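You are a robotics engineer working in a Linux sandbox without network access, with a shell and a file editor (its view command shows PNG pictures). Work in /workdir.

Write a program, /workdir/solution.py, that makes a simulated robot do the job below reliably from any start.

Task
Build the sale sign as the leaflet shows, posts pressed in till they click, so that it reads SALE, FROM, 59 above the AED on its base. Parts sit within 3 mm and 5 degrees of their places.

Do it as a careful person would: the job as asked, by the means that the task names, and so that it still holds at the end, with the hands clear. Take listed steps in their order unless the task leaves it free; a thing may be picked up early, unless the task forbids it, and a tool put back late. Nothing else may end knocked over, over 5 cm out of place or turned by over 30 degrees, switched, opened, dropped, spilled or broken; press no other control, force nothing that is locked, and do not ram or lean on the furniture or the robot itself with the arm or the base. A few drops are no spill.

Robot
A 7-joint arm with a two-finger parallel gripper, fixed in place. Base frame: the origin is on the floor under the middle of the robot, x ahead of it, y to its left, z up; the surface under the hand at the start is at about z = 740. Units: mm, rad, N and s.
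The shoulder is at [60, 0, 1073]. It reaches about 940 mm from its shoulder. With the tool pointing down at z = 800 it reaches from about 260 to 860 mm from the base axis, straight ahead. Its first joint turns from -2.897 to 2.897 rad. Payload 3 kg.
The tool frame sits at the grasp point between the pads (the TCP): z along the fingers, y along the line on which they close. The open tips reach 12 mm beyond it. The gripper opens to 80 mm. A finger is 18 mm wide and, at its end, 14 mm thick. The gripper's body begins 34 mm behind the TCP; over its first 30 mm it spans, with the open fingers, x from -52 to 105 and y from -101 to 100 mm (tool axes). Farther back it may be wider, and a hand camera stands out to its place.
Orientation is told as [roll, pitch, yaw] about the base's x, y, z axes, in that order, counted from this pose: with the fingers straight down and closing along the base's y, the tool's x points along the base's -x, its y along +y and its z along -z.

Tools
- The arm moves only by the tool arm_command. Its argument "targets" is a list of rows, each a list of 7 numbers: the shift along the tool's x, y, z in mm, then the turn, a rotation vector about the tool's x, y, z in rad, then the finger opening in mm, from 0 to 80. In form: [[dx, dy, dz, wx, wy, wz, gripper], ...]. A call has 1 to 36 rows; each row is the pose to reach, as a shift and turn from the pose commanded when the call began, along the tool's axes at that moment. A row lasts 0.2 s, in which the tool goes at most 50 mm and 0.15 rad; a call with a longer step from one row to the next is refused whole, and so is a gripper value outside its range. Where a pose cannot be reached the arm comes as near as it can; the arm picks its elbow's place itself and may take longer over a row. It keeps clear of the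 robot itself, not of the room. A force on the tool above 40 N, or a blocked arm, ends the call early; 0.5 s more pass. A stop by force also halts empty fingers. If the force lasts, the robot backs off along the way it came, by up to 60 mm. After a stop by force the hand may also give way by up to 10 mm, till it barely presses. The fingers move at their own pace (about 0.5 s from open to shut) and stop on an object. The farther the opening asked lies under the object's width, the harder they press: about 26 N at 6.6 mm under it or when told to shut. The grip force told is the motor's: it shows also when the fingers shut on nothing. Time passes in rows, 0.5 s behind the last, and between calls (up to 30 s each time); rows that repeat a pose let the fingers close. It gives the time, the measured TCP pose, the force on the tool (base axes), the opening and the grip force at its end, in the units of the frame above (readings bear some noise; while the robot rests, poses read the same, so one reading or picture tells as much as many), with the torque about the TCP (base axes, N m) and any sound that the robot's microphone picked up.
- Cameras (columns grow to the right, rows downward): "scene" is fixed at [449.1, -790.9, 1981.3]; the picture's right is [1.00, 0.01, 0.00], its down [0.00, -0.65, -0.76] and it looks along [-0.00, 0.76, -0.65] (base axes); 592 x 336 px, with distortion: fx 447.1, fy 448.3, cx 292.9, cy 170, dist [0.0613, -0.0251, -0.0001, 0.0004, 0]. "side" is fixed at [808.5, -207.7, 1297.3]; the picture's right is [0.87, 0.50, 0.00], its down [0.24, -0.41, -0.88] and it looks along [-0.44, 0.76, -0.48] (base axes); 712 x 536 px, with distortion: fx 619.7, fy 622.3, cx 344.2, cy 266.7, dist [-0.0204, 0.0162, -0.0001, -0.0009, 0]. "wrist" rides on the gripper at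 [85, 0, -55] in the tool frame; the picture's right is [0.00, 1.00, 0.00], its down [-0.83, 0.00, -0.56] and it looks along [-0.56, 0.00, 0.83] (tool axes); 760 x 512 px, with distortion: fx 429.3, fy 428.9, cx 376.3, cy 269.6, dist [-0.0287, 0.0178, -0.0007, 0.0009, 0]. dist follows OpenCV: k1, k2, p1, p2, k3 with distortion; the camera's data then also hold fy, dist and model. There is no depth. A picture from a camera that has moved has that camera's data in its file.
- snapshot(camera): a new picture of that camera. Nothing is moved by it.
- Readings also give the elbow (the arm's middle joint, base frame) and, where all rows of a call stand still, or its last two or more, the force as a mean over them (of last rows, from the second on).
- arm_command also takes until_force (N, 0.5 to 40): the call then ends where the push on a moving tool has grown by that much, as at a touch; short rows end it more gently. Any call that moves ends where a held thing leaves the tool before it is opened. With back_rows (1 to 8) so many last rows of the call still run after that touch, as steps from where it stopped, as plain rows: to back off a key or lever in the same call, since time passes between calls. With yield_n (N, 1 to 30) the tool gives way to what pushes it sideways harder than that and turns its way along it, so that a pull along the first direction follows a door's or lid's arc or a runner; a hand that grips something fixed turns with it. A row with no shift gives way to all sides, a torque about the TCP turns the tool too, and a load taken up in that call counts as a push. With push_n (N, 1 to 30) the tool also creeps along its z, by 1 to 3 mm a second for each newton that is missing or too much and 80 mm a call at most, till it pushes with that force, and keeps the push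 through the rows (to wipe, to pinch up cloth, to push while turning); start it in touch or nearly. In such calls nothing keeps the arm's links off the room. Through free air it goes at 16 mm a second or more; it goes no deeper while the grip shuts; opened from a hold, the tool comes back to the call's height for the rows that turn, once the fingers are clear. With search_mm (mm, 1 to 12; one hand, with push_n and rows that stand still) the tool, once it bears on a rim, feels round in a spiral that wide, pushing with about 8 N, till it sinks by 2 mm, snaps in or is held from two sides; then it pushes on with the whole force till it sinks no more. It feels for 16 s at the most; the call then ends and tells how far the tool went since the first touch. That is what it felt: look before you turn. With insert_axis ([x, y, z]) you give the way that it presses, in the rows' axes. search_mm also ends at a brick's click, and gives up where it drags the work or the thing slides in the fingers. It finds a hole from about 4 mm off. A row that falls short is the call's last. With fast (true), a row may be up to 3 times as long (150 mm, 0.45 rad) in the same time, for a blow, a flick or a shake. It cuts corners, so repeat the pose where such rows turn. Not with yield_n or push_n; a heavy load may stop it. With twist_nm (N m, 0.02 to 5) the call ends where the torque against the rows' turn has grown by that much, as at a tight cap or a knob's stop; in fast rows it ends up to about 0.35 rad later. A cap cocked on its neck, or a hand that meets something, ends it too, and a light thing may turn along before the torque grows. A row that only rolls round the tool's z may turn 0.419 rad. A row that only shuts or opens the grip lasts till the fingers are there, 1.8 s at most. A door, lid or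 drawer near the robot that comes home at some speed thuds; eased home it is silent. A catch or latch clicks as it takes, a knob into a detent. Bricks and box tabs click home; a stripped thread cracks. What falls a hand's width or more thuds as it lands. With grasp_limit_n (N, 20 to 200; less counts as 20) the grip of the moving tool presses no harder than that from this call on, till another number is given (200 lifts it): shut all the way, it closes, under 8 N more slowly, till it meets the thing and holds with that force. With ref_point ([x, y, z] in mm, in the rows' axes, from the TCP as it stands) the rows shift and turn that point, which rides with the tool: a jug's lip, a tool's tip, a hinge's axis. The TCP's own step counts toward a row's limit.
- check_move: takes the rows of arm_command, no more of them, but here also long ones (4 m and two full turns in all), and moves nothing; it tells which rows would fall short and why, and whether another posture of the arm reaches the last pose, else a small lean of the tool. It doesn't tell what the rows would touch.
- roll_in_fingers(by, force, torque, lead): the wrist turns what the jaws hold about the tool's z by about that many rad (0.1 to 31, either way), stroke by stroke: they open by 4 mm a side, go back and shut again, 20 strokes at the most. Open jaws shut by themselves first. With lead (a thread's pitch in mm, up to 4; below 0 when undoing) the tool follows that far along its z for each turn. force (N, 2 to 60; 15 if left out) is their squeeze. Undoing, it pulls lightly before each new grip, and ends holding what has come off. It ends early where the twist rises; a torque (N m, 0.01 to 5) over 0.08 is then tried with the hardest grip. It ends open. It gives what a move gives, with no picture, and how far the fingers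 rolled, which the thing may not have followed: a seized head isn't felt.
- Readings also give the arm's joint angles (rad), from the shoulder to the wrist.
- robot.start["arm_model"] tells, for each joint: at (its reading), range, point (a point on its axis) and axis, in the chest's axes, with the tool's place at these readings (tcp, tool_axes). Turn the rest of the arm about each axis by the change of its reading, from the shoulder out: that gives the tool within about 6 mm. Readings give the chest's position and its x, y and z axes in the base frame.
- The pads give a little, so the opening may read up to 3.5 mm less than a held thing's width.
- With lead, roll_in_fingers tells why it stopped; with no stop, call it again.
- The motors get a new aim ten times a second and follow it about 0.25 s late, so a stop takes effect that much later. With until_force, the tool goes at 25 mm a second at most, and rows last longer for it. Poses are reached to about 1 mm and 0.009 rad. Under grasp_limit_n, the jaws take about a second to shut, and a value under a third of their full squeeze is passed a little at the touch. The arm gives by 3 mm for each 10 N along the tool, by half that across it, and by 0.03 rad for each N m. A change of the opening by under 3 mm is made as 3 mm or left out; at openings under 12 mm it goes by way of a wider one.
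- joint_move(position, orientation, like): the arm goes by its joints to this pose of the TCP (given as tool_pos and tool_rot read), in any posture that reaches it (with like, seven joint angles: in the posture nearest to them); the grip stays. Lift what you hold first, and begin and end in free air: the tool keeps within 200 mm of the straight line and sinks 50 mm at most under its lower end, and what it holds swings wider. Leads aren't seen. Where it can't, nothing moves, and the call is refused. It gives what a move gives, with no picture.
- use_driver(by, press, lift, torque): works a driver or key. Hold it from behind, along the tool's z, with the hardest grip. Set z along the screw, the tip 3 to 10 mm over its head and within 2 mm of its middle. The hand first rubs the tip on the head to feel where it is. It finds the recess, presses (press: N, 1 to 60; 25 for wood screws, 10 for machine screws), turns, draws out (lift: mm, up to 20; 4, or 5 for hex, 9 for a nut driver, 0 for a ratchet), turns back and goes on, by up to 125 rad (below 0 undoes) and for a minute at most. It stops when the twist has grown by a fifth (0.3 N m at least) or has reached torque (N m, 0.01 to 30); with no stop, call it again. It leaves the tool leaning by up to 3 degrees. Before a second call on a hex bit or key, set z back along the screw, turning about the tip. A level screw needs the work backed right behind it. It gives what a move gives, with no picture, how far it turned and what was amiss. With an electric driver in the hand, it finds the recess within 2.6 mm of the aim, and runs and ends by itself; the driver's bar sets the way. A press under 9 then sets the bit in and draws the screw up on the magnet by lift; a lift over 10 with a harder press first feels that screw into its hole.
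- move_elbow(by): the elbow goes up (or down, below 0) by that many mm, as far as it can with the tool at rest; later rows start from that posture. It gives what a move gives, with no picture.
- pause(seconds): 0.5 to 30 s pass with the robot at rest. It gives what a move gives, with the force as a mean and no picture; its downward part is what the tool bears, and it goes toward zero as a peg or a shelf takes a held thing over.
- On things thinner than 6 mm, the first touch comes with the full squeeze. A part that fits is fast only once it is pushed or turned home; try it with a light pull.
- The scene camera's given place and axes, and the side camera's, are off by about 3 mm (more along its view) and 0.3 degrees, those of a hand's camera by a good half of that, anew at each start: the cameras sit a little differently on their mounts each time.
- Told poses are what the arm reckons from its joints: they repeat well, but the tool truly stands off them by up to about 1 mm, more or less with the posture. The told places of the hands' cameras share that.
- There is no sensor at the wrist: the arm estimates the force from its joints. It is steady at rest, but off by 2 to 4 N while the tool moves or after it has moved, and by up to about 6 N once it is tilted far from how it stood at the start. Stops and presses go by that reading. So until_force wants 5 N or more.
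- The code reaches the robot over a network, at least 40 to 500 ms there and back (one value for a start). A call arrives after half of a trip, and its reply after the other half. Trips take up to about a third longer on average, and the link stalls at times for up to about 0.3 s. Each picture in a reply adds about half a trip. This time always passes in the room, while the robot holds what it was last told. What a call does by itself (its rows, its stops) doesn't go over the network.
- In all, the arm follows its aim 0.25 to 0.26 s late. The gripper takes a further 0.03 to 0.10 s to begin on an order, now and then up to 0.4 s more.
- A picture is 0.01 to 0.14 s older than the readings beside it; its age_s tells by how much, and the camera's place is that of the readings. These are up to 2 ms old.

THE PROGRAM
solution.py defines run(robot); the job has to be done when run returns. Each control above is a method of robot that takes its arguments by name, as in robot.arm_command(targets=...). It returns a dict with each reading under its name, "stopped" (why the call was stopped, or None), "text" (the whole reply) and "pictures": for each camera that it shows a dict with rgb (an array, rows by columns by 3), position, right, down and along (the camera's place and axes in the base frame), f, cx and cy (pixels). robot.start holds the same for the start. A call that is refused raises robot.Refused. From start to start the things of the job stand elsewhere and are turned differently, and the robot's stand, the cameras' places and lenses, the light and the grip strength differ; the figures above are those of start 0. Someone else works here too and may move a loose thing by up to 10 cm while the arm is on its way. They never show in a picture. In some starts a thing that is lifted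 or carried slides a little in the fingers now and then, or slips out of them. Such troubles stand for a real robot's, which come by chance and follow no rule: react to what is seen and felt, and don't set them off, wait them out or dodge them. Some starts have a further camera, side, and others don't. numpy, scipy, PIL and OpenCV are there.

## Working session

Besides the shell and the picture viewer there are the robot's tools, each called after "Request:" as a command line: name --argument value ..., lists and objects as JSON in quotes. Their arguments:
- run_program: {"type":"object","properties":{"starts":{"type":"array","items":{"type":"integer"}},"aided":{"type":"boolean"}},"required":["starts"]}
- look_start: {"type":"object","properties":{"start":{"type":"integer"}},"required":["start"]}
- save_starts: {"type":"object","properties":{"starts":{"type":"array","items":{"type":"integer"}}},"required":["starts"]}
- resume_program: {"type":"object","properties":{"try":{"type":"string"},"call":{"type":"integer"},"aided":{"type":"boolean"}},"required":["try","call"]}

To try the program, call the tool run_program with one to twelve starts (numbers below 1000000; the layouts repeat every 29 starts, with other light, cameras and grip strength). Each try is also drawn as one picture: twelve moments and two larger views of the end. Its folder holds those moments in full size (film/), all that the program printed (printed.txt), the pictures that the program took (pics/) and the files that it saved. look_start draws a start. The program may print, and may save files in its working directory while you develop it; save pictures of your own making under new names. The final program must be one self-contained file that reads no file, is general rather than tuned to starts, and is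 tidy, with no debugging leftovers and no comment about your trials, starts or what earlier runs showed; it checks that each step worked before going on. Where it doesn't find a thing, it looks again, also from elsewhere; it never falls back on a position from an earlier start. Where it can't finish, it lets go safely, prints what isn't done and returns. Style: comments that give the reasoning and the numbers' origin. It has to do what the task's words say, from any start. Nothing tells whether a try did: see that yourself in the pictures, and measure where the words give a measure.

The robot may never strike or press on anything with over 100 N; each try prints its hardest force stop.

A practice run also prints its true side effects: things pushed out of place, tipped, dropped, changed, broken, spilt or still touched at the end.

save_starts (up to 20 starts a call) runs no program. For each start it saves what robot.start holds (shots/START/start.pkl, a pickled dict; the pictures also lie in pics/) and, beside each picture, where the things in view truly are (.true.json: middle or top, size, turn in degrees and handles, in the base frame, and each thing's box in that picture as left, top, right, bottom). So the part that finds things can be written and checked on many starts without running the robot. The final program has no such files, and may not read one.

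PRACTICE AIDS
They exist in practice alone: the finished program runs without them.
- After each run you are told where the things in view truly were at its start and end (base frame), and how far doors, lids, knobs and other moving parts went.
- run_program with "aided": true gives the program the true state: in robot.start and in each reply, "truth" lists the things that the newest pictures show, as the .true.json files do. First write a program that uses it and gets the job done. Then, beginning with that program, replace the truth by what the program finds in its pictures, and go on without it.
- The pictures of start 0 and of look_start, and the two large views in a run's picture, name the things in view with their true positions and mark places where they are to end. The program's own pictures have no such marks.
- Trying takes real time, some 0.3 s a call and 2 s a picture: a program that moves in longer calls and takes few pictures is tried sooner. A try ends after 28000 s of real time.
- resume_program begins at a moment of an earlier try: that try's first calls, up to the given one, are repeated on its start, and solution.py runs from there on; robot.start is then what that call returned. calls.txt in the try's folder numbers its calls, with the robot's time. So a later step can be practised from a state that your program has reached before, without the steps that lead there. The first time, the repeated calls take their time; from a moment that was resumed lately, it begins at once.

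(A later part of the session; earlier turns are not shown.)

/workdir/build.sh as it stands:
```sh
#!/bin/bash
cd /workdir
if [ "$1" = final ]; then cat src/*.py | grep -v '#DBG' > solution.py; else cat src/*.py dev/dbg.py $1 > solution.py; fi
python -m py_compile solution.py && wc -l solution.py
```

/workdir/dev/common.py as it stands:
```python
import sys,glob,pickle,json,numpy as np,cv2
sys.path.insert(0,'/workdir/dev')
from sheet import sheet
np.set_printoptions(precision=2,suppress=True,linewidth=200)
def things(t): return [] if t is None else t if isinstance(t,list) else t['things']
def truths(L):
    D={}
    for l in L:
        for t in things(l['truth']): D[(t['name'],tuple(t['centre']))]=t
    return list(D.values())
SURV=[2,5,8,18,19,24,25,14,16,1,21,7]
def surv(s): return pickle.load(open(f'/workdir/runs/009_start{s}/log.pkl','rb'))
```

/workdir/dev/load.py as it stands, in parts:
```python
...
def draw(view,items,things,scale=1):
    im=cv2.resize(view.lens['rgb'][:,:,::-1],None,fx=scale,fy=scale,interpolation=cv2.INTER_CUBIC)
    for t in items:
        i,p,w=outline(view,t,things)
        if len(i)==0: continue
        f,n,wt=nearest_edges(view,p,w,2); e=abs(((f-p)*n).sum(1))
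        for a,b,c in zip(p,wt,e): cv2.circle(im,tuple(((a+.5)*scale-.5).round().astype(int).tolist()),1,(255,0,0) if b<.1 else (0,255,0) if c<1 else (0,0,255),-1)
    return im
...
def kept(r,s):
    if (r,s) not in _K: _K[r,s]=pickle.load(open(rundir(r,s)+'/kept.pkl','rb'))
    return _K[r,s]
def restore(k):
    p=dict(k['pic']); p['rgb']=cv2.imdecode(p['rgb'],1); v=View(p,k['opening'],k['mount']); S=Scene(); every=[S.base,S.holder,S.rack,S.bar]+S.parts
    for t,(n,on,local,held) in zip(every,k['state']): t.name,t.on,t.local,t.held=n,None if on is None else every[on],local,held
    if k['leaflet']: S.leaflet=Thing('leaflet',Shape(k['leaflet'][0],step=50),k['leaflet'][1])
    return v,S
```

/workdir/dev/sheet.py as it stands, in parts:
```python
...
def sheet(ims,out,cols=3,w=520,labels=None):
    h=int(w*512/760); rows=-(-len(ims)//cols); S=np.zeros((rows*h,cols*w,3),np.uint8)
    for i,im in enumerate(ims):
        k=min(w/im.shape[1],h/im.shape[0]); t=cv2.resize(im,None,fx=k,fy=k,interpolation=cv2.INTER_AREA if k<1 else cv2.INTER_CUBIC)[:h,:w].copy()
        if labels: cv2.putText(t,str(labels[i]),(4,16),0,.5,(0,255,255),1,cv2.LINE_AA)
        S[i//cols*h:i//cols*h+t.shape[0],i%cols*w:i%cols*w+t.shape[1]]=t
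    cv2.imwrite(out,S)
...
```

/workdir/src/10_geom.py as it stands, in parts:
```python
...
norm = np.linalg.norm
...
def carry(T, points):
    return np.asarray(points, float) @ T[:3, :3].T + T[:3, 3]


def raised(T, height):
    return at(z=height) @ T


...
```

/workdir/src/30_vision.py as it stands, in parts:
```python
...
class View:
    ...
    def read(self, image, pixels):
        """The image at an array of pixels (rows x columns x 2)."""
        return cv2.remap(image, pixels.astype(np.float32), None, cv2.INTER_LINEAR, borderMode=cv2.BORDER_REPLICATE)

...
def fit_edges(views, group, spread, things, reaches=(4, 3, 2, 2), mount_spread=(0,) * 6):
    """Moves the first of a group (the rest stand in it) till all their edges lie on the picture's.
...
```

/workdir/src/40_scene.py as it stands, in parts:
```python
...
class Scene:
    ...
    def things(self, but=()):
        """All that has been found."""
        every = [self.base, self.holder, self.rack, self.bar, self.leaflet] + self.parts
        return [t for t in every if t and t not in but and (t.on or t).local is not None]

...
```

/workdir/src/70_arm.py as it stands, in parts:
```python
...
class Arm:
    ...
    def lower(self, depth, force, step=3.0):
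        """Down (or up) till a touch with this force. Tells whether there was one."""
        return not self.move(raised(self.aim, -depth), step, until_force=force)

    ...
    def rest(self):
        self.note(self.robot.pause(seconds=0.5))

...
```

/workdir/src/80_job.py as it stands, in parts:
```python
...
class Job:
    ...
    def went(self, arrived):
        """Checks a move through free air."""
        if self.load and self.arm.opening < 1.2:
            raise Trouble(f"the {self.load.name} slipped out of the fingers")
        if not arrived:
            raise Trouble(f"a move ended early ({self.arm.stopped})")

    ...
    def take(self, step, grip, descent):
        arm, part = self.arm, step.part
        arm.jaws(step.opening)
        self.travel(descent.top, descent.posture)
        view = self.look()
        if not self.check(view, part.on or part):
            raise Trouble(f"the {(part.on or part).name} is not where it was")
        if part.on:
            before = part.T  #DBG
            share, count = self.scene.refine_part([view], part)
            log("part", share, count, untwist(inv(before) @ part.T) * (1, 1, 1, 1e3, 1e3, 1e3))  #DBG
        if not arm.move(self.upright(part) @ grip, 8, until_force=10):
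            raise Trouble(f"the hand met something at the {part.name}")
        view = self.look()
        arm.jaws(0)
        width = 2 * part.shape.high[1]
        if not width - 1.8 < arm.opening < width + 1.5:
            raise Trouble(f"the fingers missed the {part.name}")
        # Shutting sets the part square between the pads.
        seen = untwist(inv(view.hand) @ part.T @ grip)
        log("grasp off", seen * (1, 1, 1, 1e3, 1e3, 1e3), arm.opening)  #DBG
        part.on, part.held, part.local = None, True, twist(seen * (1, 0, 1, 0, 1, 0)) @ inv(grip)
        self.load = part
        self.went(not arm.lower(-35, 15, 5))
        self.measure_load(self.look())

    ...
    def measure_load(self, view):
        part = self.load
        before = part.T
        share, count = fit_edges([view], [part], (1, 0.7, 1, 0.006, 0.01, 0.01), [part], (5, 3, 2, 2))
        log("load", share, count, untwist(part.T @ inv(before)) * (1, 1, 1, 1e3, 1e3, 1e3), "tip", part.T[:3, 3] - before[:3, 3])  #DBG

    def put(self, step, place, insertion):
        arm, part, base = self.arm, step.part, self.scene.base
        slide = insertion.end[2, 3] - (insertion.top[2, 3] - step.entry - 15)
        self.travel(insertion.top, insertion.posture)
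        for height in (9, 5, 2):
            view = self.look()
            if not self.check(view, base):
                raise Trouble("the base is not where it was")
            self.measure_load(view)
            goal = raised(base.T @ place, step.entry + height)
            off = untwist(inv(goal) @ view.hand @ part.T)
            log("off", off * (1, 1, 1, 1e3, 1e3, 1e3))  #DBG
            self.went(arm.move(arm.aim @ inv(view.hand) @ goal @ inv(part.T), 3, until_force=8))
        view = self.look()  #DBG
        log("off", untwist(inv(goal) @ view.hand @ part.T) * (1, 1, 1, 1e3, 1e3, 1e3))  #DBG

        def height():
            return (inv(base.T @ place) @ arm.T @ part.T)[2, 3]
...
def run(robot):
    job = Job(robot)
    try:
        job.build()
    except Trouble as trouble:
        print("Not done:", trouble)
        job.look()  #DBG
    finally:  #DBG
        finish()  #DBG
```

View /workdir/v/sheet.png

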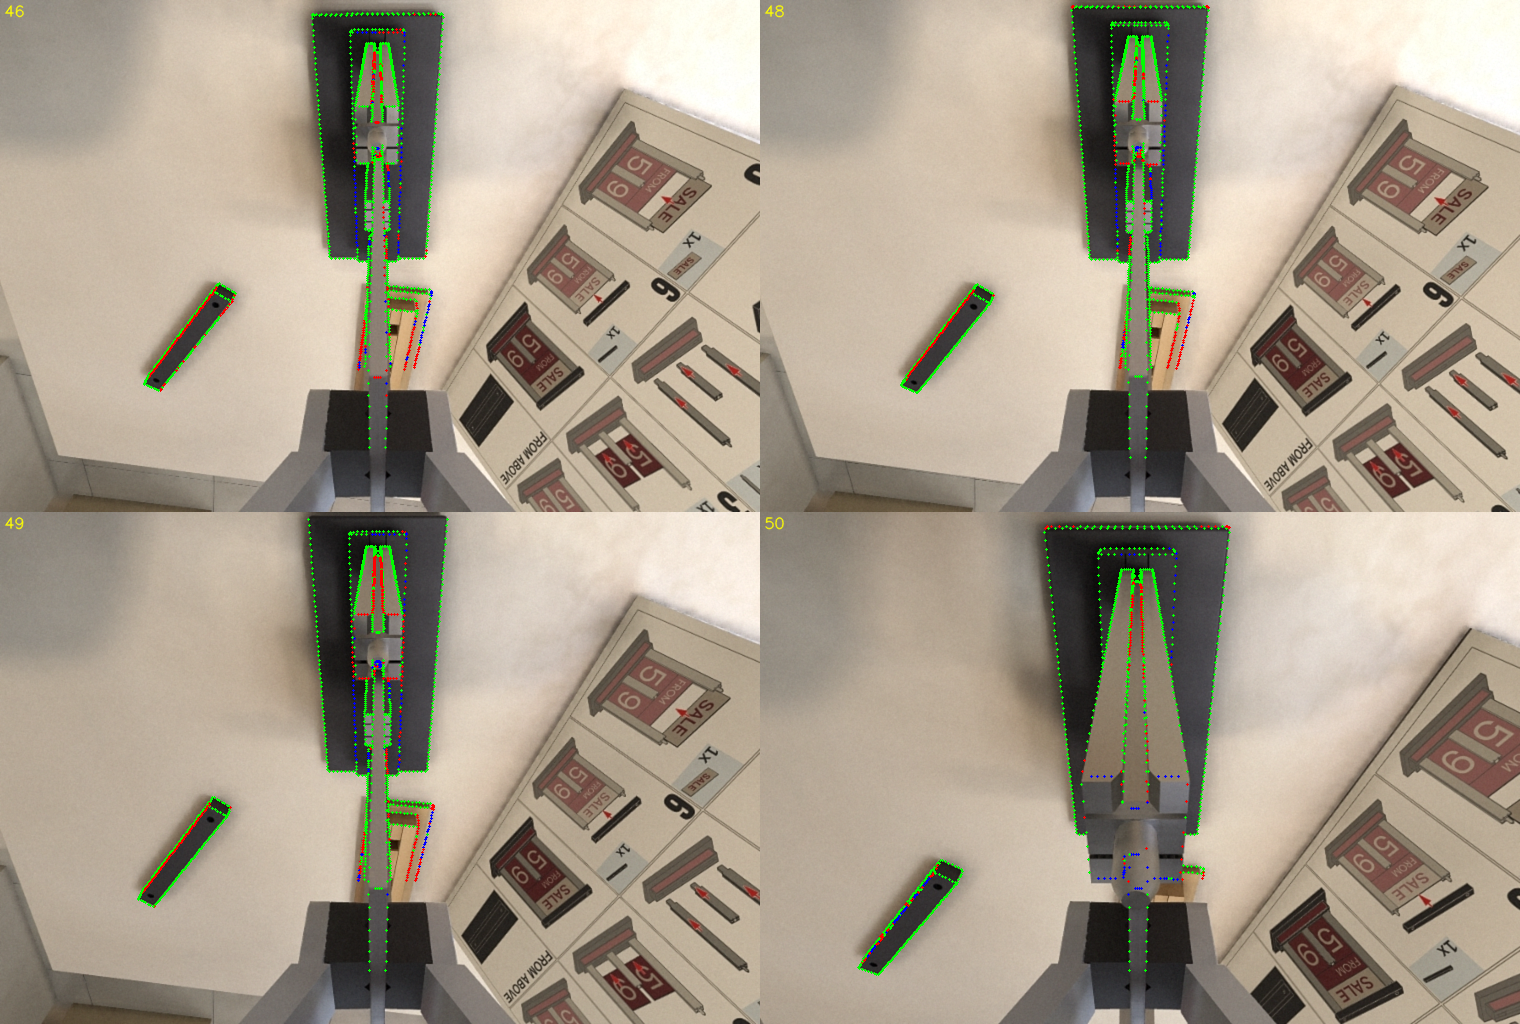

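```bash
cd /workdir; cat > dev/t_held.py <<'E'
from load import *
r,s=int(sys.argv[1]),int(sys.argv[2]); K=kept(r,s)
print(K[46]['truth'] if len(sys.argv)>3 else '')
for i,k in enumerate(K):
    v,S=restore(k); h=[t for t in S.things() if t.held]
    if not h or not k['truth']: continue
    h=h[0]; c=carry(v.hand@h.T,(h.shape.boxes[:,0].min(0)+h.shape.boxes[:,1].max(0))/2)
    T=k['truth']; T=T if isinstance(T,list) else T['things']
    t=min(T,key=lambda t:norm(np.array(t['centre'])-c))
    print(i,h.name,t['name'],(v.hand[:3,:3].T@(c-t['centre'])).round(1))
E
cd dev; python t_held.py 10 4 1
```

```text
[{'name': 'sign base', 'centre': [507.0, 499.0, 757.0], 'size': [220.0, 100.0, 34.0], 'yaw': 148.0, 'tilt': 0, 'foot_top_z': [740.0, 774.0]}, {'name': 'number nine card', 'centre': [471.0, 522.0, 1031.0], 'size': [70.0, 3.0, 100.0], 'yaw': 148.0, 'tilt': 0, 'foot_top_z': [981.0, 1081.0]}, {'name': 'number five card', 'centre': [541.0, 477.0, 824.0], 'size': [70.0, 3.0, 100.0], 'yaw': 148.0, 'tilt': 0, 'foot_top_z': [774.0, 874.0]}, {'name': 'red word strip', 'centre': [181.0, 539.0, 768.0], 'size': [152.0, 3.0, 40.0], 'yaw': -18.0, 'tilt': 0, 'foot_top_z': [748.0, 788.0]}, {'name': 'white word strip', 'centre': [199.0, 596.0, 773.0], 'size': [152.0, 3.0, 50.0], 'yaw': -18.0, 'tilt': 0, 'foot_top_z': [748.0, 798.0]}, {'name': 'black top bar', 'centre': [581.0, 177.0, 748.0], 'size': [196.0, 22.0, 16.0], 'yaw': -72.0, 'tilt': 0, 'foot_top_z': [740.0, 756.0]}, {'name': 'long post', 'centre': [576.0, 456.0, 868.0], 'size': [22.0, 16.0, 223.0], 'yaw': -32.0, 'tilt': 0, 'foot_top_z': [756.0, 979.0]}, {'name': 'short post', 'centre': [507.0, 499.0, 814.0], 'size': [22.0, 16.0, 116.0], 'yaw': -32.0, 'tilt': 0, 'foot_top_z': [756.0, 872.0]}, {'name': 'long post', 'centre': [438.0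, 542.0, 868.0], 'size': [22.0, 16.0, 223.0], 'yaw': 148.0, 'tilt': 0, 'foot_top_z': [756.0, 979.0]}, {'name': 'number three card', 'centre': [209.0, 661.0, 798.0], 'size': [70.0, 3.0, 100.0], 'yaw': -18.0, 'tilt': 0, 'foot_top_z': [748.0, 848.0]}, {'name': 'sale sign leaflet', 'centre': [780.0, 607.0, 873.0], 'size': [420.0, 193.0, 265.0], 'yaw': -50.0, 'tilt': 0, 'foot_top_z': [740.0, 1005.0]}, {'name': 'card rack', 'centre': [191.0, 602.0, 751.0], 'size': [250.0, 175.0, 22.0], 'yaw': -18.0, 'tilt': 0, 'foot_top_z': [740.0, 762.0]}, {'name': 'post holder', 'centre': [730.0, 374.0, 754.0], 'size': [200.0, 70.0, 29.0], 'yaw': -38.0, 'tilt': 0, 'foot_top_z': [740.0, 769.0]}]
13 first long post long post [ 1.2 -0.2  6.1]
14 first long post long post [ 1.9 -0.   5.4]
15 first long post long post [1.5 0.7 5.8]
16 first long post long post [1.9 0.3 6.1]
17 first long post long post [1.5 0.4 5.8]
21 short post short post [ 2.1 -0.6  0.2]
22 short post short post [ 1.8  0.5 -0.8]
23 short post short post [ 1.9  0.6 -1.1]
24 short post short post [ 2.5  0.1 -1.4]
25 short post short post [ 1.7 -0.1 -1.2]
29 second long post long post [ 1.9 -0.4  5.9]
30 second long post long post [-0.3  0.5  6. ]
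31 second long post long post [-0.6  0.3  5.9]
32 second long post long post [-0.3  0.8  5.7]
33 second long post long post [-0.3 -0.1  5.9]
37 5 number five card [ 0.8 -0.1 -0.1]
38 5 number five card [-0.8  0.6 -0.8]
39 5 number five card [-1.   0.3 -0.9]
40 5 number five card [-0.4  0.2 -1.1]
41 5 number five card [ 0.1  0.7 -1.7]
45 9 number nine card [-2.  -0.2 -0.3]
46 9 number nine card [ 1.8 -0.  -0.9]
47 9 number nine card [ 1.5  0.7 -0.6]
48 9 number nine card [ 2.6  0.5 -1.3]
49 9 number nine card [ 3.4 -0.4 -2.5]
50 9 number nine card [ 3.3  0.7 -2.4]
```

```bash
cd /workdir; python - <<'E'
import re
p='src/80_job.py'; s=open(p).read()
s=s.replace('''            self.measure_load(view)
            goal = raised(base.T @ place, step.entry + height)''','''            if height == 9:
                self.measure_load(view)
            goal = raised(base.T @ place, step.entry + height)''')
s=s.replace('''        self.load = part
        self.went(not arm.lower(-35, 15, 5))
''','''        self.load, self.anchor = part, part.T
        self.went(not arm.lower(-35, 15, 5))
''')
s=s.replace('''        before = part.T
        share, count = fit_edges([view], [part], (1, 0.7, 1, 0.006, 0.01, 0.01), [part], (5, 3, 2, 2))
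''','''        before = part.T = self.anchor
        share, count = fit_edges([view], [part], (1, 0.7, 0.5, 0.006, 0.01, 0.01), [part], (5, 3, 2, 2))
''')
s=s.replace('''        print("Not done:", trouble)
''','''        print("Not done:", trouble)
        job.arm.rest()  #DBG
''')
open(p,'w').write(s)
E
./build.sh
```

```text
1414 solution.py
```

Request:
run_program --starts '[1,2,3,4,5,6,7,8,9,10,11,12]' --aided true

```text
start 1: the program ran to its end; ended at 213 s after 123 calls; force stops 0; side effects: sign five is still touched; picture: runs/011_start1/film.png
truly, at the start (base frame, mm): sign base middle [434.0, 387.0, 757.0], turned -172.0 degrees; number nine card middle [227.0, 774.0, 798.0], turned -13.0 degrees; number five card middle [393.0, 736.0, 798.0], turned -13.0 degrees; red word strip middle [292.0, 631.0, 768.0], turned -13.0 degrees; white word strip middle [305.0, 689.0, 773.0], turned -13.0 degrees; black top bar middle [572.0, 537.0, 748.0], turned 119.0 degrees; long post middle [713.0, 281.0, 862.0], turned -76.0 degrees; short post middle [699.0, 339.0, 809.0], turned -76.0 degrees; long post middle [727.0, 223.0, 862.0], turned -76.0 degrees; card rack middle [296.0, 694.0, 751.0], turned -13.0 degrees; number three card middle [310.0, 755.0, 798.0], turned -13.0 degrees
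truly, at the end (base frame, mm): sign base middle [434.0, 387.0, 757.0], turned -172.0 degrees; number nine card middle [227.0, 773.0, 798.0], turned -13.0 degrees; number five card middle [393.0, 735.0, 833.0], turned -13.0 degrees; red word strip middle [292.0, 630.0, 768.0], turned -13.0 degrees; white word strip middle [305.0, 689.0, 773.0], turned -13.0 degrees; black top bar middle [572.0, 537.0, 748.0], turned 119.0 degrees; long post middle [515.0, 399.0, 868.0], turned 9.0 degrees; short post middle [434.0, 387.0, 814.0], turned 8.0 degrees; long post middle [354.0, 375.0, 868.0], turned 8.0 degrees; number three card middle [310.0, 755.0, 798.0], turned -13.0 degrees; card rack middle [296.0, 694.0, 751.0], turned -13.0 degrees; sign kit carton middle [417.0, 1011.0, 780.0], turned -49.0 degrees; sale sign leaflet middle [767.0, 628.0, 873.0], turned -49.0 degrees
Not done: there is no free way

start 2: the program ran to its end; ended at 243 s after 140 calls; force stops 0; side effects: none; picture: runs/011_start2/film.png
truly, at the start (base frame, mm): sign base middle [386.0, 454.0, 757.0], turned -79.0 degrees; number nine card middle [237.0, 832.0, 798.0], turned -38.0 degrees; number five card middle [370.0, 727.0, 798.0], turned -38.0 degrees; red word strip middle [234.0, 675.0, 768.0], turned -38.0 degrees; white word strip middle [271.0, 722.0, 773.0], turned -38.0 degrees; black top bar middle [701.0, 601.0, 748.0], turned 147.0 degrees; long post middle [676.0, 370.0, 862.0], turned -74.0 degrees; short post middle [660.0, 428.0, 809.0], turned -74.0 degrees; long post middle [693.0, 312.0, 862.0], turned -74.0 degrees
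truly, at the end (base frame, mm): sign base middle [386.0, 454.0, 757.0], turned -79.0 degrees; number nine card middle [237.0, 832.0, 798.0], turned -38.0 degrees; number five card middle [369.0, 602.0, 755.0], turned -69.0 degrees; red word strip middle [234.0, 675.0, 768.0], turned -38.0 degrees; white word strip middle [271.0, 722.0, 773.0], turned -38.0 degrees; black top bar middle [592.0, 602.0, 748.0], turned 162.0 degrees; long post middle [370.0, 534.0, 868.0], turned 101.0 degrees; short post middle [386.0, 454.0, 814.0], turned 101.0 degrees; long post middle [402.0, 374.0, 868.0], turned 101.0 degrees; number three card middle [304.0, 779.0, 798.0], turned -38.0 degrees; card rack middle [265.0, 730.0, 751.0], turned -38.0 degrees
Not done: the 5 slipped out of the fingers

start 3: the program ran to its end; ended at 196 s after 133 calls; force stops 0; side effects: sign five is still touched; picture: runs/011_start3/film.png
truly, at the start (base frame, mm): sign base middle [508.0, 559.0, 757.0], turned 42.0 degrees; number nine card middle [281.0, 832.0, 798.0], turned -40.0 degrees; number five card middle [411.0, 723.0, 798.0], turned -40.0 degrees; red word strip middle [274.0, 675.0, 768.0], turned -40.0 degrees; white word strip middle [312.0, 721.0, 773.0], turned -40.0 degrees; black top bar middle [527.0, 333.0, 748.0], turned -30.0 degrees; long post middle [693.0, 424.0, 862.0], turned -52.0 degrees; short post middle [656.0, 471.0, 809.0], turned -52.0 degrees; long post middle [730.0, 377.0, 862.0], turned -52.0 degrees
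truly, at the end (base frame, mm): sign base middle [495.0, 548.0, 757.0], turned 42.0 degrees; number nine card middle [281.0, 832.0, 798.0], turned -40.0 degrees; number five card middle [411.0, 723.0, 833.0], turned -40.0 degrees; red word strip middle [274.0, 675.0, 768.0], turned -40.0 degrees; white word strip middle [312.0, 721.0, 773.0], turned -40.0 degrees; black top bar middle [527.0, 333.0, 748.0], turned -30.0 degrees; long post middle [435.0, 493.0, 868.0], turned 42.0 degrees; short post middle [495.0, 548.0, 814.0], turned -138.0 degrees; long post middle [556.0, 602.0, 868.0], turned 42.0 degrees; number three card middle [346.0, 778.0, 798.0], turned -40.0 degrees; card rack middle [306.0, 730.0, 751.0], turned -40.0 degrees; sale sign leaflet middle [657.0, 745.0, 873.0], turned -47.0 degrees; sign kit carton middle [382.0, 1117.0, 780.0], turned -49.0 degrees; post holder middle [693.0, 424.0, 754.0], turned -52.0 degrees
Not done: there is no free way

start 4: the program ran to its end; ended at 283 s after 161 calls; force stops 0; side effects: none; picture: runs/011_start4/film.png
truly, at the start (base frame, mm): sign base middle [507.0, 499.0, 757.0], turned 148.0 degrees; number nine card middle [128.0, 687.0, 798.0], turned -17.0 degrees; number five card middle [290.0, 636.0, 798.0], turned -17.0 degrees; red word strip middle [181.0, 539.0, 768.0], turned -17.0 degrees; white word strip middle [199.0, 597.0, 773.0], turned -17.0 degrees; black top bar middle [581.0, 177.0, 748.0], turned -72.0 degrees; long post middle [730.0, 374.0, 862.0], turned -38.0 degrees; short post middle [683.0, 411.0, 809.0], turned -38.0 degrees; long post middle [777.0, 336.0, 862.0], turned -38.0 degrees; number three card middle [209.0, 662.0, 798.0],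 turned -17.0 degrees; card rack middle [191.0, 602.0, 751.0], turned -17.0 degrees
truly, at the end (base frame, mm): sign base middle [507.0, 499.0, 757.0], turned 148.0 degrees; number nine card middle [472.0, 521.0, 824.0], turned 148.0 degrees; number five card middle [541.0, 477.0, 824.0], turned 148.0 degrees; red word strip middle [181.0, 539.0, 768.0], turned -18.0 degrees; white word strip middle [199.0, 597.0, 773.0], turned -18.0 degrees; black top bar middle [581.0, 177.0, 748.0], turned -72.0 degrees; long post middle [576.0, 456.0, 868.0], turned -32.0 degrees; short post middle [507.0, 499.0, 814.0], turned -32.0 degrees; long post middle [438.0, 542.0, 868.0], turned 148.0 degrees; number three card middle [209.0, 662.0, 798.0], turned -18.0 degrees; sale sign leaflet middle [780.0, 607.0, 873.0], turned -50.0 degrees; card rack middle [191.0, 602.0, 751.0], turned -18.0 degrees; post holder middle [730.0, 374.0, 754.0], turned -38.0 degrees
Not done: the 9 did not go in

start 5: the program ran to its end; ended at 166 s after 90 calls; force stops 0; side effects: none; picture: runs/011_start5/film.png
truly, at the start (base frame, mm): sign base middle [389.0, 493.0, 757.0], turned -129.0 degrees; number nine card middle [187.0, 745.0, 798.0], turned -54.0 degrees; number five card middle [286.0, 607.0, 798.0], turned -54.0 degrees; red word strip middle [141.0, 595.0, 768.0], turned -54.0 degrees; white word strip middle [190.0, 630.0, 773.0], turned -54.0 degrees; black top bar middle [576.0, 605.0, 748.0], turned 91.0 degrees; long post middle [529.0, 333.0, 862.0], turned -72.0 degrees; short post middle [510.0, 390.0, 809.0], turned -72.0 degrees; long post middle [548.0, 276.0, 862.0], turned -72.0 degrees; number three card middle [237.0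, 676.0, 798.0], turned -54.0 degrees; post holder middle [529.0, 333.0, 754.0], turned -72.0 degrees; card rack middle [186.0, 640.0, 751.0], turned -54.0 degrees
truly, at the end (base frame, mm): sign base middle [389.0, 493.0, 757.0], turned -129.0 degrees; number nine card middle [187.0, 745.0, 798.0], turned -54.0 degrees; number five card middle [286.0, 607.0, 798.0], turned -54.0 degrees; red word strip middle [141.0, 595.0, 768.0], turned -54.0 degrees; white word strip middle [190.0, 630.0, 773.0], turned -54.0 degrees; black top bar middle [576.0, 605.0, 748.0], turned 91.0 degrees; long post middle [441.0, 556.0, 868.0], turned -129.0 degrees; short post middle [389.0, 493.0, 814.0], turned 51.0 degrees; long post middle [548.0, 276.0, 862.0], turned -72.0 degrees; post holder middle [529.0, 333.0, 754.0], turned -72.0 degrees
Not done: the post holder is not where it was

start 6: the program ran to its end; ended at 414 s after 242 calls; force stops 0; side effects: none; picture: runs/011_start6/film.png
truly, at the start (base frame, mm): sign base middle [369.0, 413.0, 757.0], turned -108.0 degrees; number nine card middle [111.0, 781.0, 798.0], turned -16.0 degrees; number five card middle [274.0, 735.0, 798.0], turned -16.0 degrees; red word strip middle [168.0, 635.0, 768.0], turned -16.0 degrees; white word strip middle [185.0, 692.0, 773.0], turned -16.0 degrees; black top bar middle [523.0, 216.0, 748.0], turned 64.0 degrees; long post middle [641.0, 492.0, 862.0], turned -32.0 degrees; short post middle [590.0, 524.0, 809.0], turned -32.0 degrees; long post middle [691.0, 461.0, 862.0], turned -32.0 degrees
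truly, at the end (base frame, mm): sign base middle [369.0, 413.0, 757.0], turned -108.0 degrees; number nine card middle [357.0, 374.0, 824.0], turned -108.0 degrees; number five card middle [382.0, 452.0, 824.0], turned -108.0 degrees; red word strip middle [370.0, 413.0, 894.0], turned -108.0 degrees; white word strip middle [369.0, 412.0, 939.0], turned -108.0 degrees; black top bar middle [369.0, 413.0, 974.0], turned 72.0 degrees; long post middle [344.0, 335.0, 868.0], turned 72.0 degrees; short post middle [369.0, 413.0, 814.0], turned -108.0 degrees; long post middle [394.0, 490.0, 868.0], turned -108.0 degrees; number three card middle [192.0, 757.0, 798.0], turned -16.0 degrees; card rack middle [176.0, 697.0, 751.0], turned -16.0 degrees

start 7: the program ran to its end; ended at 465 s after 235 calls; force stops 0; side effects: none; picture: runs/011_start7/film.png
truly, at the start (base frame, mm): sign base middle [436.0, 387.0, 757.0], turned -127.0 degrees; number nine card middle [276.0, 711.0, 798.0], turned -20.0 degrees; number five card middle [436.0, 653.0, 798.0], turned -20.0 degrees; red word strip middle [322.0, 561.0, 768.0], turned -20.0 degrees; white word strip middle [343.0, 618.0, 773.0], turned -20.0 degrees; black top bar middle [676.0, 261.0, 748.0], turned -49.0 degrees; long post middle [749.0, 346.0, 862.0], turned -21.0 degrees; short post middle [693.0, 367.0, 809.0], turned -21.0 degrees; long post middle [805.0, 324.0, 862.0], turned -21.0 degrees; number three card middle [356.0, 682.0, 798.0], turned -20.0 degrees; card rack middle [334.0, 624.0, 751.0], turned -20.0 degrees
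truly, at the end (base frame, mm): sign base middle [436.0, 387.0, 757.0], turned -127.0 degrees; number nine card middle [411.0, 356.0, 824.0], turned -127.0 degrees; number five card middle [460.0, 419.0, 824.0], turned -128.0 degrees; red word strip middle [435.0, 388.0, 894.0], turned -127.0 degrees; white word strip middle [436.0, 388.0, 939.0], turned -127.0 degrees; black top bar middle [437.0, 388.0, 974.0], turned 53.0 degrees; long post middle [485.0, 452.0, 868.0], turned -128.0 degrees; short post middle [436.0, 387.0, 814.0], turned 53.0 degrees; long post middle [386.0, 323.0, 868.0], turned -127.0 degrees; number three card middle [356.0, 682.0, 798.0], turned -20.0 degrees; card rack middle [334.0, 624.0, 751.0], turned -20.0 degrees

start 8: the program ran to its end; ended at 212 s after 124 calls; force stops 0; side effects: none; picture: runs/011_start8/film.png
truly, at the start (base frame, mm): sign base middle [435.0, 482.0, 757.0], turned 108.0 degrees; number nine card middle [160.0, 843.0, 798.0], turned -34.0 degrees; number five card middle [301.0, 748.0, 798.0], turned -34.0 degrees; red word strip middle [169.0, 686.0, 768.0], turned -34.0 degrees; white word strip middle [202.0, 736.0, 773.0], turned -34.0 degrees; black top bar middle [569.0, 591.0, 748.0], turned -52.0 degrees; long post middle [663.0, 370.0, 862.0], turned -49.0 degrees; short post middle [624.0, 416.0, 809.0], turned -49.0 degrees; long post middle [702.0, 324.0, 862.0], turned -49.0 degrees; post holder middle [663.0, 370.0, 754.0], turned -49.0 degrees
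truly, at the end (base frame, mm): sign base middle [435.0, 482.0, 757.0], turned 109.0 degrees; number nine card middle [160.0, 843.0, 798.0], turned -34.0 degrees; number five card middle [300.0, 749.0, 798.0], turned -34.0 degrees; red word strip middle [169.0, 686.0, 768.0], turned -34.0 degrees; white word strip middle [202.0, 736.0, 773.0], turned -34.0 degrees; black top bar middle [569.0, 591.0, 748.0], turned -52.0 degrees; long post middle [409.0, 560.0, 868.0], turned 109.0 degrees; short post middle [435.0, 482.0, 814.0], turned 109.0 degrees; long post middle [461.0, 405.0, 868.0], turned 109.0 degrees; number three card middle [230.0, 795.0, 798.0], turned -34.0 degrees; card rack middle [196.0, 744.0, 751.0], turned -34.0 degrees; sale sign leaflet middle [720.0, 733.0, 873.0], turned -52.0 degrees; sign kit carton middle [417.0, 1153.0, 780.0], turned -49.0 degrees
Not done: the 5 slipped out of the fingers

start 9: the program ran to its end; ended at 224 s after 135 calls; force stops 0; side effects: none; picture: runs/011_start9/film.png
truly, at the start (base frame, mm): sign base middle [416.0, 340.0, 757.0], turned -54.0 degrees; number nine card middle [313.0, 830.0, 798.0], turned -38.0 degrees; number five card middle [447.0, 726.0, 798.0], turned -38.0 degrees; red word strip middle [312.0, 673.0, 768.0], turned -38.0 degrees; white word strip middle [348.0, 720.0, 773.0], turned -38.0 degrees; black top bar middle [530.0, 486.0, 748.0], turned -66.0 degrees; long post middle [663.0, 291.0, 862.0], turned -35.0 degrees; short post middle [614.0, 326.0, 809.0], turned -35.0 degrees; long post middle [711.0, 256.0, 862.0], turned -35.0 degrees; post holder middle [663.0, 291.0, 754.0], turned -35.0 degrees; sale sign leaflet middle [721.0,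 567.0, 873.0], turned -43.0 degrees; card rack middle [342.0, 728.0, 751.0], turned -38.0 degrees; number three card middle [380.0, 778.0, 798.0], turned -38.0 degrees
truly, at the end (base frame, mm): sign base middle [416.0, 340.0, 757.0], turned -54.0 degrees; number nine card middle [250.0, 764.0, 798.0], turned -26.0 degrees; number five card middle [412.0, 692.0, 798.0], turned -26.0 degrees; red word strip middle [281.0, 613.0, 768.0], turned -26.0 degrees; white word strip middle [308.0, 667.0, 773.0], turned -26.0 degrees; black top bar middle [530.0, 486.0, 748.0], turned -66.0 degrees; long post middle [369.0, 406.0, 868.0], turned 125.0 degrees; short post middle [416.0, 340.0, 814.0], turned 126.0 degrees; long post middle [464.0, 274.0, 868.0], turned 126.0 degrees; number three card middle [326.0, 727.0, 798.0], turned -26.0 degrees; card rack middle [300.0, 673.0, 751.0], turned -26.0 degrees; sign kit carton middle [417.0, 1011.0, 780.0], turned -49.0 degrees; sale sign leaflet middle [721.0, 567.0, 873.0], turned -43.0 degrees
Not done: the 5 slipped out of the fingers

start 10: the program ran to its end; ended at 66 s after 40 calls; force stops 0; side effects: none; picture: runs/011_start10/film.png
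truly, at the start (base frame, mm): sign base middle [393.0, 443.0, 757.0], turned -145.0 degrees; number nine card middle [279.0, 773.0, 798.0], turned -61.0 degrees; number five card middle [362.0, 625.0, 798.0], turned -61.0 degrees; red word strip middle [216.0, 629.0, 768.0], turned -61.0 degrees; white word strip middle [269.0, 659.0, 773.0], turned -61.0 degrees; black top bar middle [524.0, 278.0, 748.0], turned 118.0 degrees; long post middle [662.0, 402.0, 862.0], turned -40.0 degrees; short post middle [616.0, 441.0, 809.0], turned -40.0 degrees; long post middle [708.0, 364.0, 862.0], turned -40.0 degrees
truly, at the end (base frame, mm): sign base middle [393.0, 443.0, 757.0], turned -145.0 degrees; number nine card middle [279.0, 773.0, 798.0], turned -61.0 degrees; number five card middle [362.0, 625.0, 798.0], turned -61.0 degrees; red word strip middle [216.0, 629.0, 768.0], turned -61.0 degrees; white word strip middle [269.0, 659.0, 773.0], turned -61.0 degrees; black top bar middle [524.0, 278.0, 748.0], turned 118.0 degrees; long post middle [662.0, 402.0, 862.0], turned -40.0 degrees; short post middle [616.0, 441.0, 809.0], turned -40.0 degrees; long post middle [708.0, 364.0, 862.0], turned -40.0 degrees; post holder middle [662.0, 402.0, 754.0], turned -40.0 degrees; sale sign leaflet middle [780.0, 557.0, 873.0], turned -36.0 degrees
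Not done: the post holder is not where it was

start 11: the program ran to its end; ended at 285 s after 177 calls; force stops 0; side effects: sign from is still touched; picture: runs/011_start11/film.png
truly, at the start (base frame, mm): sign base middle [506.0, 512.0, 757.0], turned 75.0 degrees; number nine card middle [220.0, 736.0, 798.0], turned -46.0 degrees; number five card middle [338.0, 613.0, 798.0], turned -46.0 degrees; red word strip middle [196.0, 581.0, 768.0], turned -46.0 degrees; white word strip middle [239.0, 622.0, 773.0], turned -46.0 degrees; black top bar middle [544.0, 209.0, 748.0], turned 126.0 degrees; long post middle [640.0, 309.0, 862.0], turned -33.0 degrees; short post middle [590.0, 342.0, 809.0], turned -33.0 degrees; long post middle [691.0, 276.0, 862.0], turned -33.0 degrees; card rack middle [234.0, 631.0, 751.0], turned -46.0 degrees; number three card middle [279.0, 675.0, 798.0], turned -46.0 degrees
truly, at the end (base frame, mm): sign base middle [506.0, 512.0, 757.0], turned 75.0 degrees; number nine card middle [516.0, 552.0, 824.0], turned 75.0 degrees; number five card middle [495.0, 472.0, 824.0], turned 75.0 degrees; red word strip middle [508.0, 517.0, 998.0], turned 75.0 degrees; white word strip middle [239.0, 622.0, 773.0], turned -46.0 degrees; black top bar middle [544.0, 209.0, 748.0], turned 126.0 degrees; long post middle [526.0, 591.0, 868.0], turned 75.0 degrees; short post middle [506.0, 512.0, 814.0], turned 75.0 degrees; long post middle [485.0, 433.0, 868.0], turned 75.0 degrees; number three card middle [279.0, 675.0, 798.0], turned -46.0 degrees; sale sign leaflet middle [812.0, 606.0, 873.0], turned -46.0 degrees; post holder middle [641.0, 309.0, 754.0], turned -33.0 degrees; card rack middle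 [234.0, 631.0, 751.0], turned -46.0 degrees
Not done: a move ended early (stopped in row 3: the force on the tool changed by as much as was asked; the commanded pose now lies on the row's line, as far along as the tool got)

start 12: the program ran to its end; ended at 337 s after 236 calls; force stops 0; side effects: none; picture: runs/011_start12/film.png
truly, at the start (base frame, mm): sign base middle [426.0, 486.0, 757.0], turned 26.0 degrees; number nine card middle [293.0, 792.0, 798.0], turned -63.0 degrees; number five card middle [370.0, 640.0, 798.0], turned -63.0 degrees; red word strip middle [224.0, 650.0, 768.0], turned -63.0 degrees; white word strip middle [278.0, 677.0, 773.0], turned -63.0 degrees; black top bar middle [571.0, 123.0, 748.0], turned -68.0 degrees; long post middle [624.0, 378.0, 862.0], turned -12.0 degrees; short post middle [565.0, 390.0, 809.0], turned -12.0 degrees; long post middle [683.0, 366.0, 862.0], turned -12.0 degrees
truly, at the end (base frame, mm): sign base middle [426.0, 486.0, 757.0], turned 26.0 degrees; number nine card middle [463.0, 504.0, 824.0], turned 27.0 degrees; number five card middle [390.0, 468.0, 824.0], turned 26.0 degrees; red word strip middle [426.0, 486.0, 894.0], turned 26.0 degrees; white word strip middle [427.0, 486.0, 939.0], turned 26.0 degrees; black top bar middle [426.0, 485.0, 974.0], turned 26.0 degrees; long post middle [353.0, 450.0, 868.0], turned 26.0 degrees; short post middle [426.0, 486.0, 814.0], turned -154.0 degrees; long post middle [499.0, 522.0, 868.0], turned 27.0 degrees; post holder middle [624.0, 378.0, 754.0], turned -12.0 degrees; sale sign leaflet middle [736.0, 572.0, 873.0], turned -50.0 degrees
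```

```bash
cd /workdir; for s in 1 2 3 4 5 8 9 10 11; do echo "--- $s"; tail -n 9 runs/011_start$s/log.txt | cut -c1-220; done; grep -h '!!' runs/011_*/log.txt | cut -c10- | sed 's/^[0-9 ]*//' | sort | uniq -c | sort -rn | head -20
```

```text
--- 1
  195 #34 check base 0.75 [0.05 -0.07 -0.18]
  195 #34 verify second long post 0.78 383 [-0.26 -0.01 -0.64 -0.24 2.96 -0.14]
  195 #34 == 5
  195 #34 plan [0.00 0.00 93.0] [0.15 0.00 -0.99] [-41.0 0.00 34.0] 0.94 1.33
  197 #34 way 2 (1092 881) [1.21 1.13 -0.07 0.78 -0.09 1.20 1.43]
  205 #35 check card rack 0.73 [2.72 0.05 0.08]
  205 #35 part 0.91 114 [-2.21 -0.22 -0.04 -13.4 -0.00 -0.00]
  209 #36 grasp off [-0.87 1.29 -0.54 2.36 -2.28 -2.24] 2.70
  211 #37 load 0.80 91 [0.66 0.23 -0.40 1.55 6.72 -0.83] tip [1.27 0.08 -0.49]
--- 2
  221 #36 == 5
  221 #36 plan [4.00 -0.00 93.0] [0.00 0.00 -1.00] [-41.0 0.00 34.0] 0.05 1.43
  224 #36 way 2 (1093 881) [1.16 1.05 -0.00 0.91 -0.00 1.18 -1.32]
  231 #37 check card rack 0.74 [2.36 -0.11 -0.06]
  231 #37 part 1.00 128 [-2.27 -0.04 0.18 1.12 0.00 -1.34]
  235 #38 grasp off [0.28 -0.38 0.17 5.60 1.78 -2.23] 2.60
  237 #39 load 1.00 90 [0.35 0.15 -0.35 0.86 2.62 -0.10] tip [0.59 0.07 -0.35]
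  237 #39 way 2 (952 1099) [0.99 0.11 0.00 1.92 0.00 1.11 -0.77]
  241 #39   !! (heard: thud stopped: the held thing left the tool; the commanded pose is now the measured one)
--- 3
  180 #36 check base 0.73 [0.02 -0.23 -0.46]
  180 #36 verify second long post 0.66 383 [0.06 0.04 -0.16 -0.05 -0.44 -1.09]
  180 #36 == 5
  180 #36 plan [4.00 -0.00 93.0] [0.00 0.00 -1.00] [-41.0 0.00 34.0] 1.09 1.43
  183 #36 way 2 (1192 906) [1.12 1.14 -0.00 0.75 -0.00 1.25 -1.33]
  189 #37 check card rack 0.69 [1.80 0.58 0.08]
  189 #37 part 0.91 180 [-2.11 -0.30 0.02 -8.55 0.00 0.45]
  193 #38 grasp off [0.61 -0.36 -0.12 -3.20 4.69 -4.12] 2.80
  195 #39 load 0.99 122 [0.03 -0.24 -0.32 -0.62 0.29 7.31] tip [0.06 -0.21 -0.32]
--- 4
  268 #46 load 0.96 90 [-0.03 0.18 -0.38 -0.58 1.91 0.86] tip [0.15 0.23 -0.37]
  268 #46 off [2.01 -0.99 5.85 -3.08 -2.71 5.93]
  269 #47 check base 0.79 [-0.01 0.50 -0.18]
  269 #47 off [-0.41 0.60 4.12 3.34 3.72 -1.39]
  271 #48 check base 0.78 [-0.03 -0.15 0.08]
  271 #48 off [0.17 0.03 2.67 -2.62 -2.56 -1.63]
  272 #49 off [-0.10 0.36 -0.09 3.62 3.66 -2.31]
  282 #49   !! (stopped in row 4: the held thing left the tool; the commanded pose is now the measured one)
  282 #49 down True 78.32 72.00
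--- 5
  148 #25   !! (heard: snap)
  148 #25 press 20 True 0.37 1
  151 #25 way 2 (1010 1092) [0.54 0.20 0.07 1.76 0.29 1.28 -1.94]
  156 #26 check base 0.63 [0.32 2.83 0.26]
  156 #26 verify short post 0.90 121 [0.23 -0.02 -0.61 0.09 -0.92 0.01]
  156 #26 == second long post
  156 #26 plan [0.00 0.00 179.0] [0.00 0.00 -1.00] [82.0 0.00 34.0] 0.10 0.00
  156 #26 way 2 (1092 1001) [0.51 0.12 0.00 2.11 -0.00 0.91 1.76]
  164 #27 check post holder 0.44 [0.44 -1.23 0.34]
--- 8
  195 #34 check base 0.73 [-0.56 -0.14 0.05]
  195 #34 verify second long post 0.75 383 [-0.09 -0.01 -0.50 0.75 -0.22 -0.21]
  195 #34 == 5
  195 #34 plan [-4.00 0.00 93.0] [0.00 0.00 -1.00] [-41.0 0.00 34.0] 0.17 1.24
  197 #34 way 2 (1092 881) [1.26 1.03 -0.00 0.95 -0.00 1.16 1.85]
  203 #35 check card rack 0.70 [1.18 0.43 -0.05]
  203 #35 part 0.89 122 [-1.63 1.29 0.09 10.9 -0.01 2.27]
  208 #36 grasp off [0.83 -1.99 0.11 -11.0 0.09 -3.74] 2.60
  210 #36   !! (stopped in row 8: the held thing left the tool; the commanded pose is now the measured one)
--- 9
  203 #35 way 2 (849 1134) [1.23 0.58 -0.00 1.04 -0.00 1.77 -0.00]
  209 #36 locate card rack 0.50
  209 #36 found again card rack [-0.24 1.03 0.00]
  209 #36 plan [-4.00 0.00 93.0] [0.00 0.00 -1.00] [-41.0 0.00 34.0] 0.00 1.24
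  212 #36 way 2 (1134 881) [1.12 0.95 -0.00 1.09 -0.00 1.10 1.58]
  217 #37 check card rack 0.64 [1.71 -0.15 -0.04]
  217 #37 part 0.92 112 [-2.00 0.57 0.09 0.64 -0.00 1.89]
  221 #38 grasp off [-0.42 -0.71 0.17 -0.48 -2.79 1.65] 2.80
  223 #38   !! (stopped in row 8: the held thing left the tool; the commanded pose is now the measured one)
--- 10
   48 #9 way 2 (965 1001) [1.48 0.26 -0.09 1.96 -0.25 0.78 1.06]
   57 #10 check card rack 0.75 [-2.07 -0.76 -0.20]
   57 #10 digit (0.40 0.39) [-85.2 62.7 8.00]
   57 #10 digit (0.00 0.41) [0.12 62.8 8.00]
   57 #10 digit (0.37 0.00) [85.3 62.7 8.00]
   57 #10 == first long post
   57 #10 plan [0.00 0.00 179.0] [0.00 0.00 -1.00] [82.0 0.00 34.0] 0.10 0.00
   59 #10 way 2 (1001 1001) [0.59 0.62 -0.00 1.36 0.00 1.17 1.28]
   64 #11 check post holder 0.45 [-0.36 -1.21 0.28]
--- 11
  264 #51 part 0.92 202 [-4.94 -0.94 0.16 -18.5 -0.01 -0.90]
  270 #52 grasp off [-0.74 0.46 0.39 -14.3 -0.65 -2.44] 2.40
  272 #53 load 0.78 91 [0.13 -0.31 -0.31 -10.5 4.74 -2.30] tip [0.29 0.07 -0.24]
  272 #53 way 2 (866 1039) [0.30 0.61 0.72 1.51 -0.42 1.18 -3.36]
  280 #54 check base 0.79 [-0.39 0.63 -0.25]
  280 #54 load 0.72 89 [0.08 -0.14 -0.06 -12.4 0.68 -2.43] tip [0.10 0.31 -0.05]
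  280 #54 off [0.85 -1.50 5.75 -13.6 1.70 2.43]
  282 #55 check base 0.82 [0.11 0.14 0.01]
  282 #55 off [0.58 -1.46 7.82 -3.87 -15.6 2.63]
     32 !! (heard: snap)
      2 !! (stopped in row 8: the held thing left the tool; the commanded pose is now the measured one)
      1 !! (stopped in row 4: the held thing left the tool; the commanded pose is now the measured one)
      1 !! (heard: thud stopped: the held thing left the tool; the commanded pose is now the measured one)
```

```bash
cd /workdir; cat > dev/lasts.py <<'E'
from load import *
r=int(sys.argv[1]); ims=[]; lab=[]
for a in sys.argv[4:]:
    s,i=(a.split(':')+['-1'])[:2]; v,S=restore(kept(r,int(s))[int(i)]); ims.append(draw(v,S.things(but=[S.leaflet]) if a.count(':')<2 else [],S.things())); lab.append(a)
sheet(ims,'/workdir/v/sheet.png',int(sys.argv[2]),int(sys.argv[3]),lab)
E
python dev/lasts.py 11 3 520 2:39 2:-1:n 8:-1:n 9:-1:n 4:-1:n 5:27 10:11 11:54 11:55; tail -5 runs/011_start2/calls.txt; ls runs/011_start2/film
```

```text
136 237.6 s snapshot
137 239.2 s arm_command
138 241.4 s joint_move
139 242.7 s pause
140 242.9 s snapshot
00_0s.png
01_19s.png
02_42s.png
03_63s.png
04_82s.png
05_95s.png
06_117s.png
07_130s.png
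08_160s.png
09_193s.png
10_215s.png
11_243s.png
```

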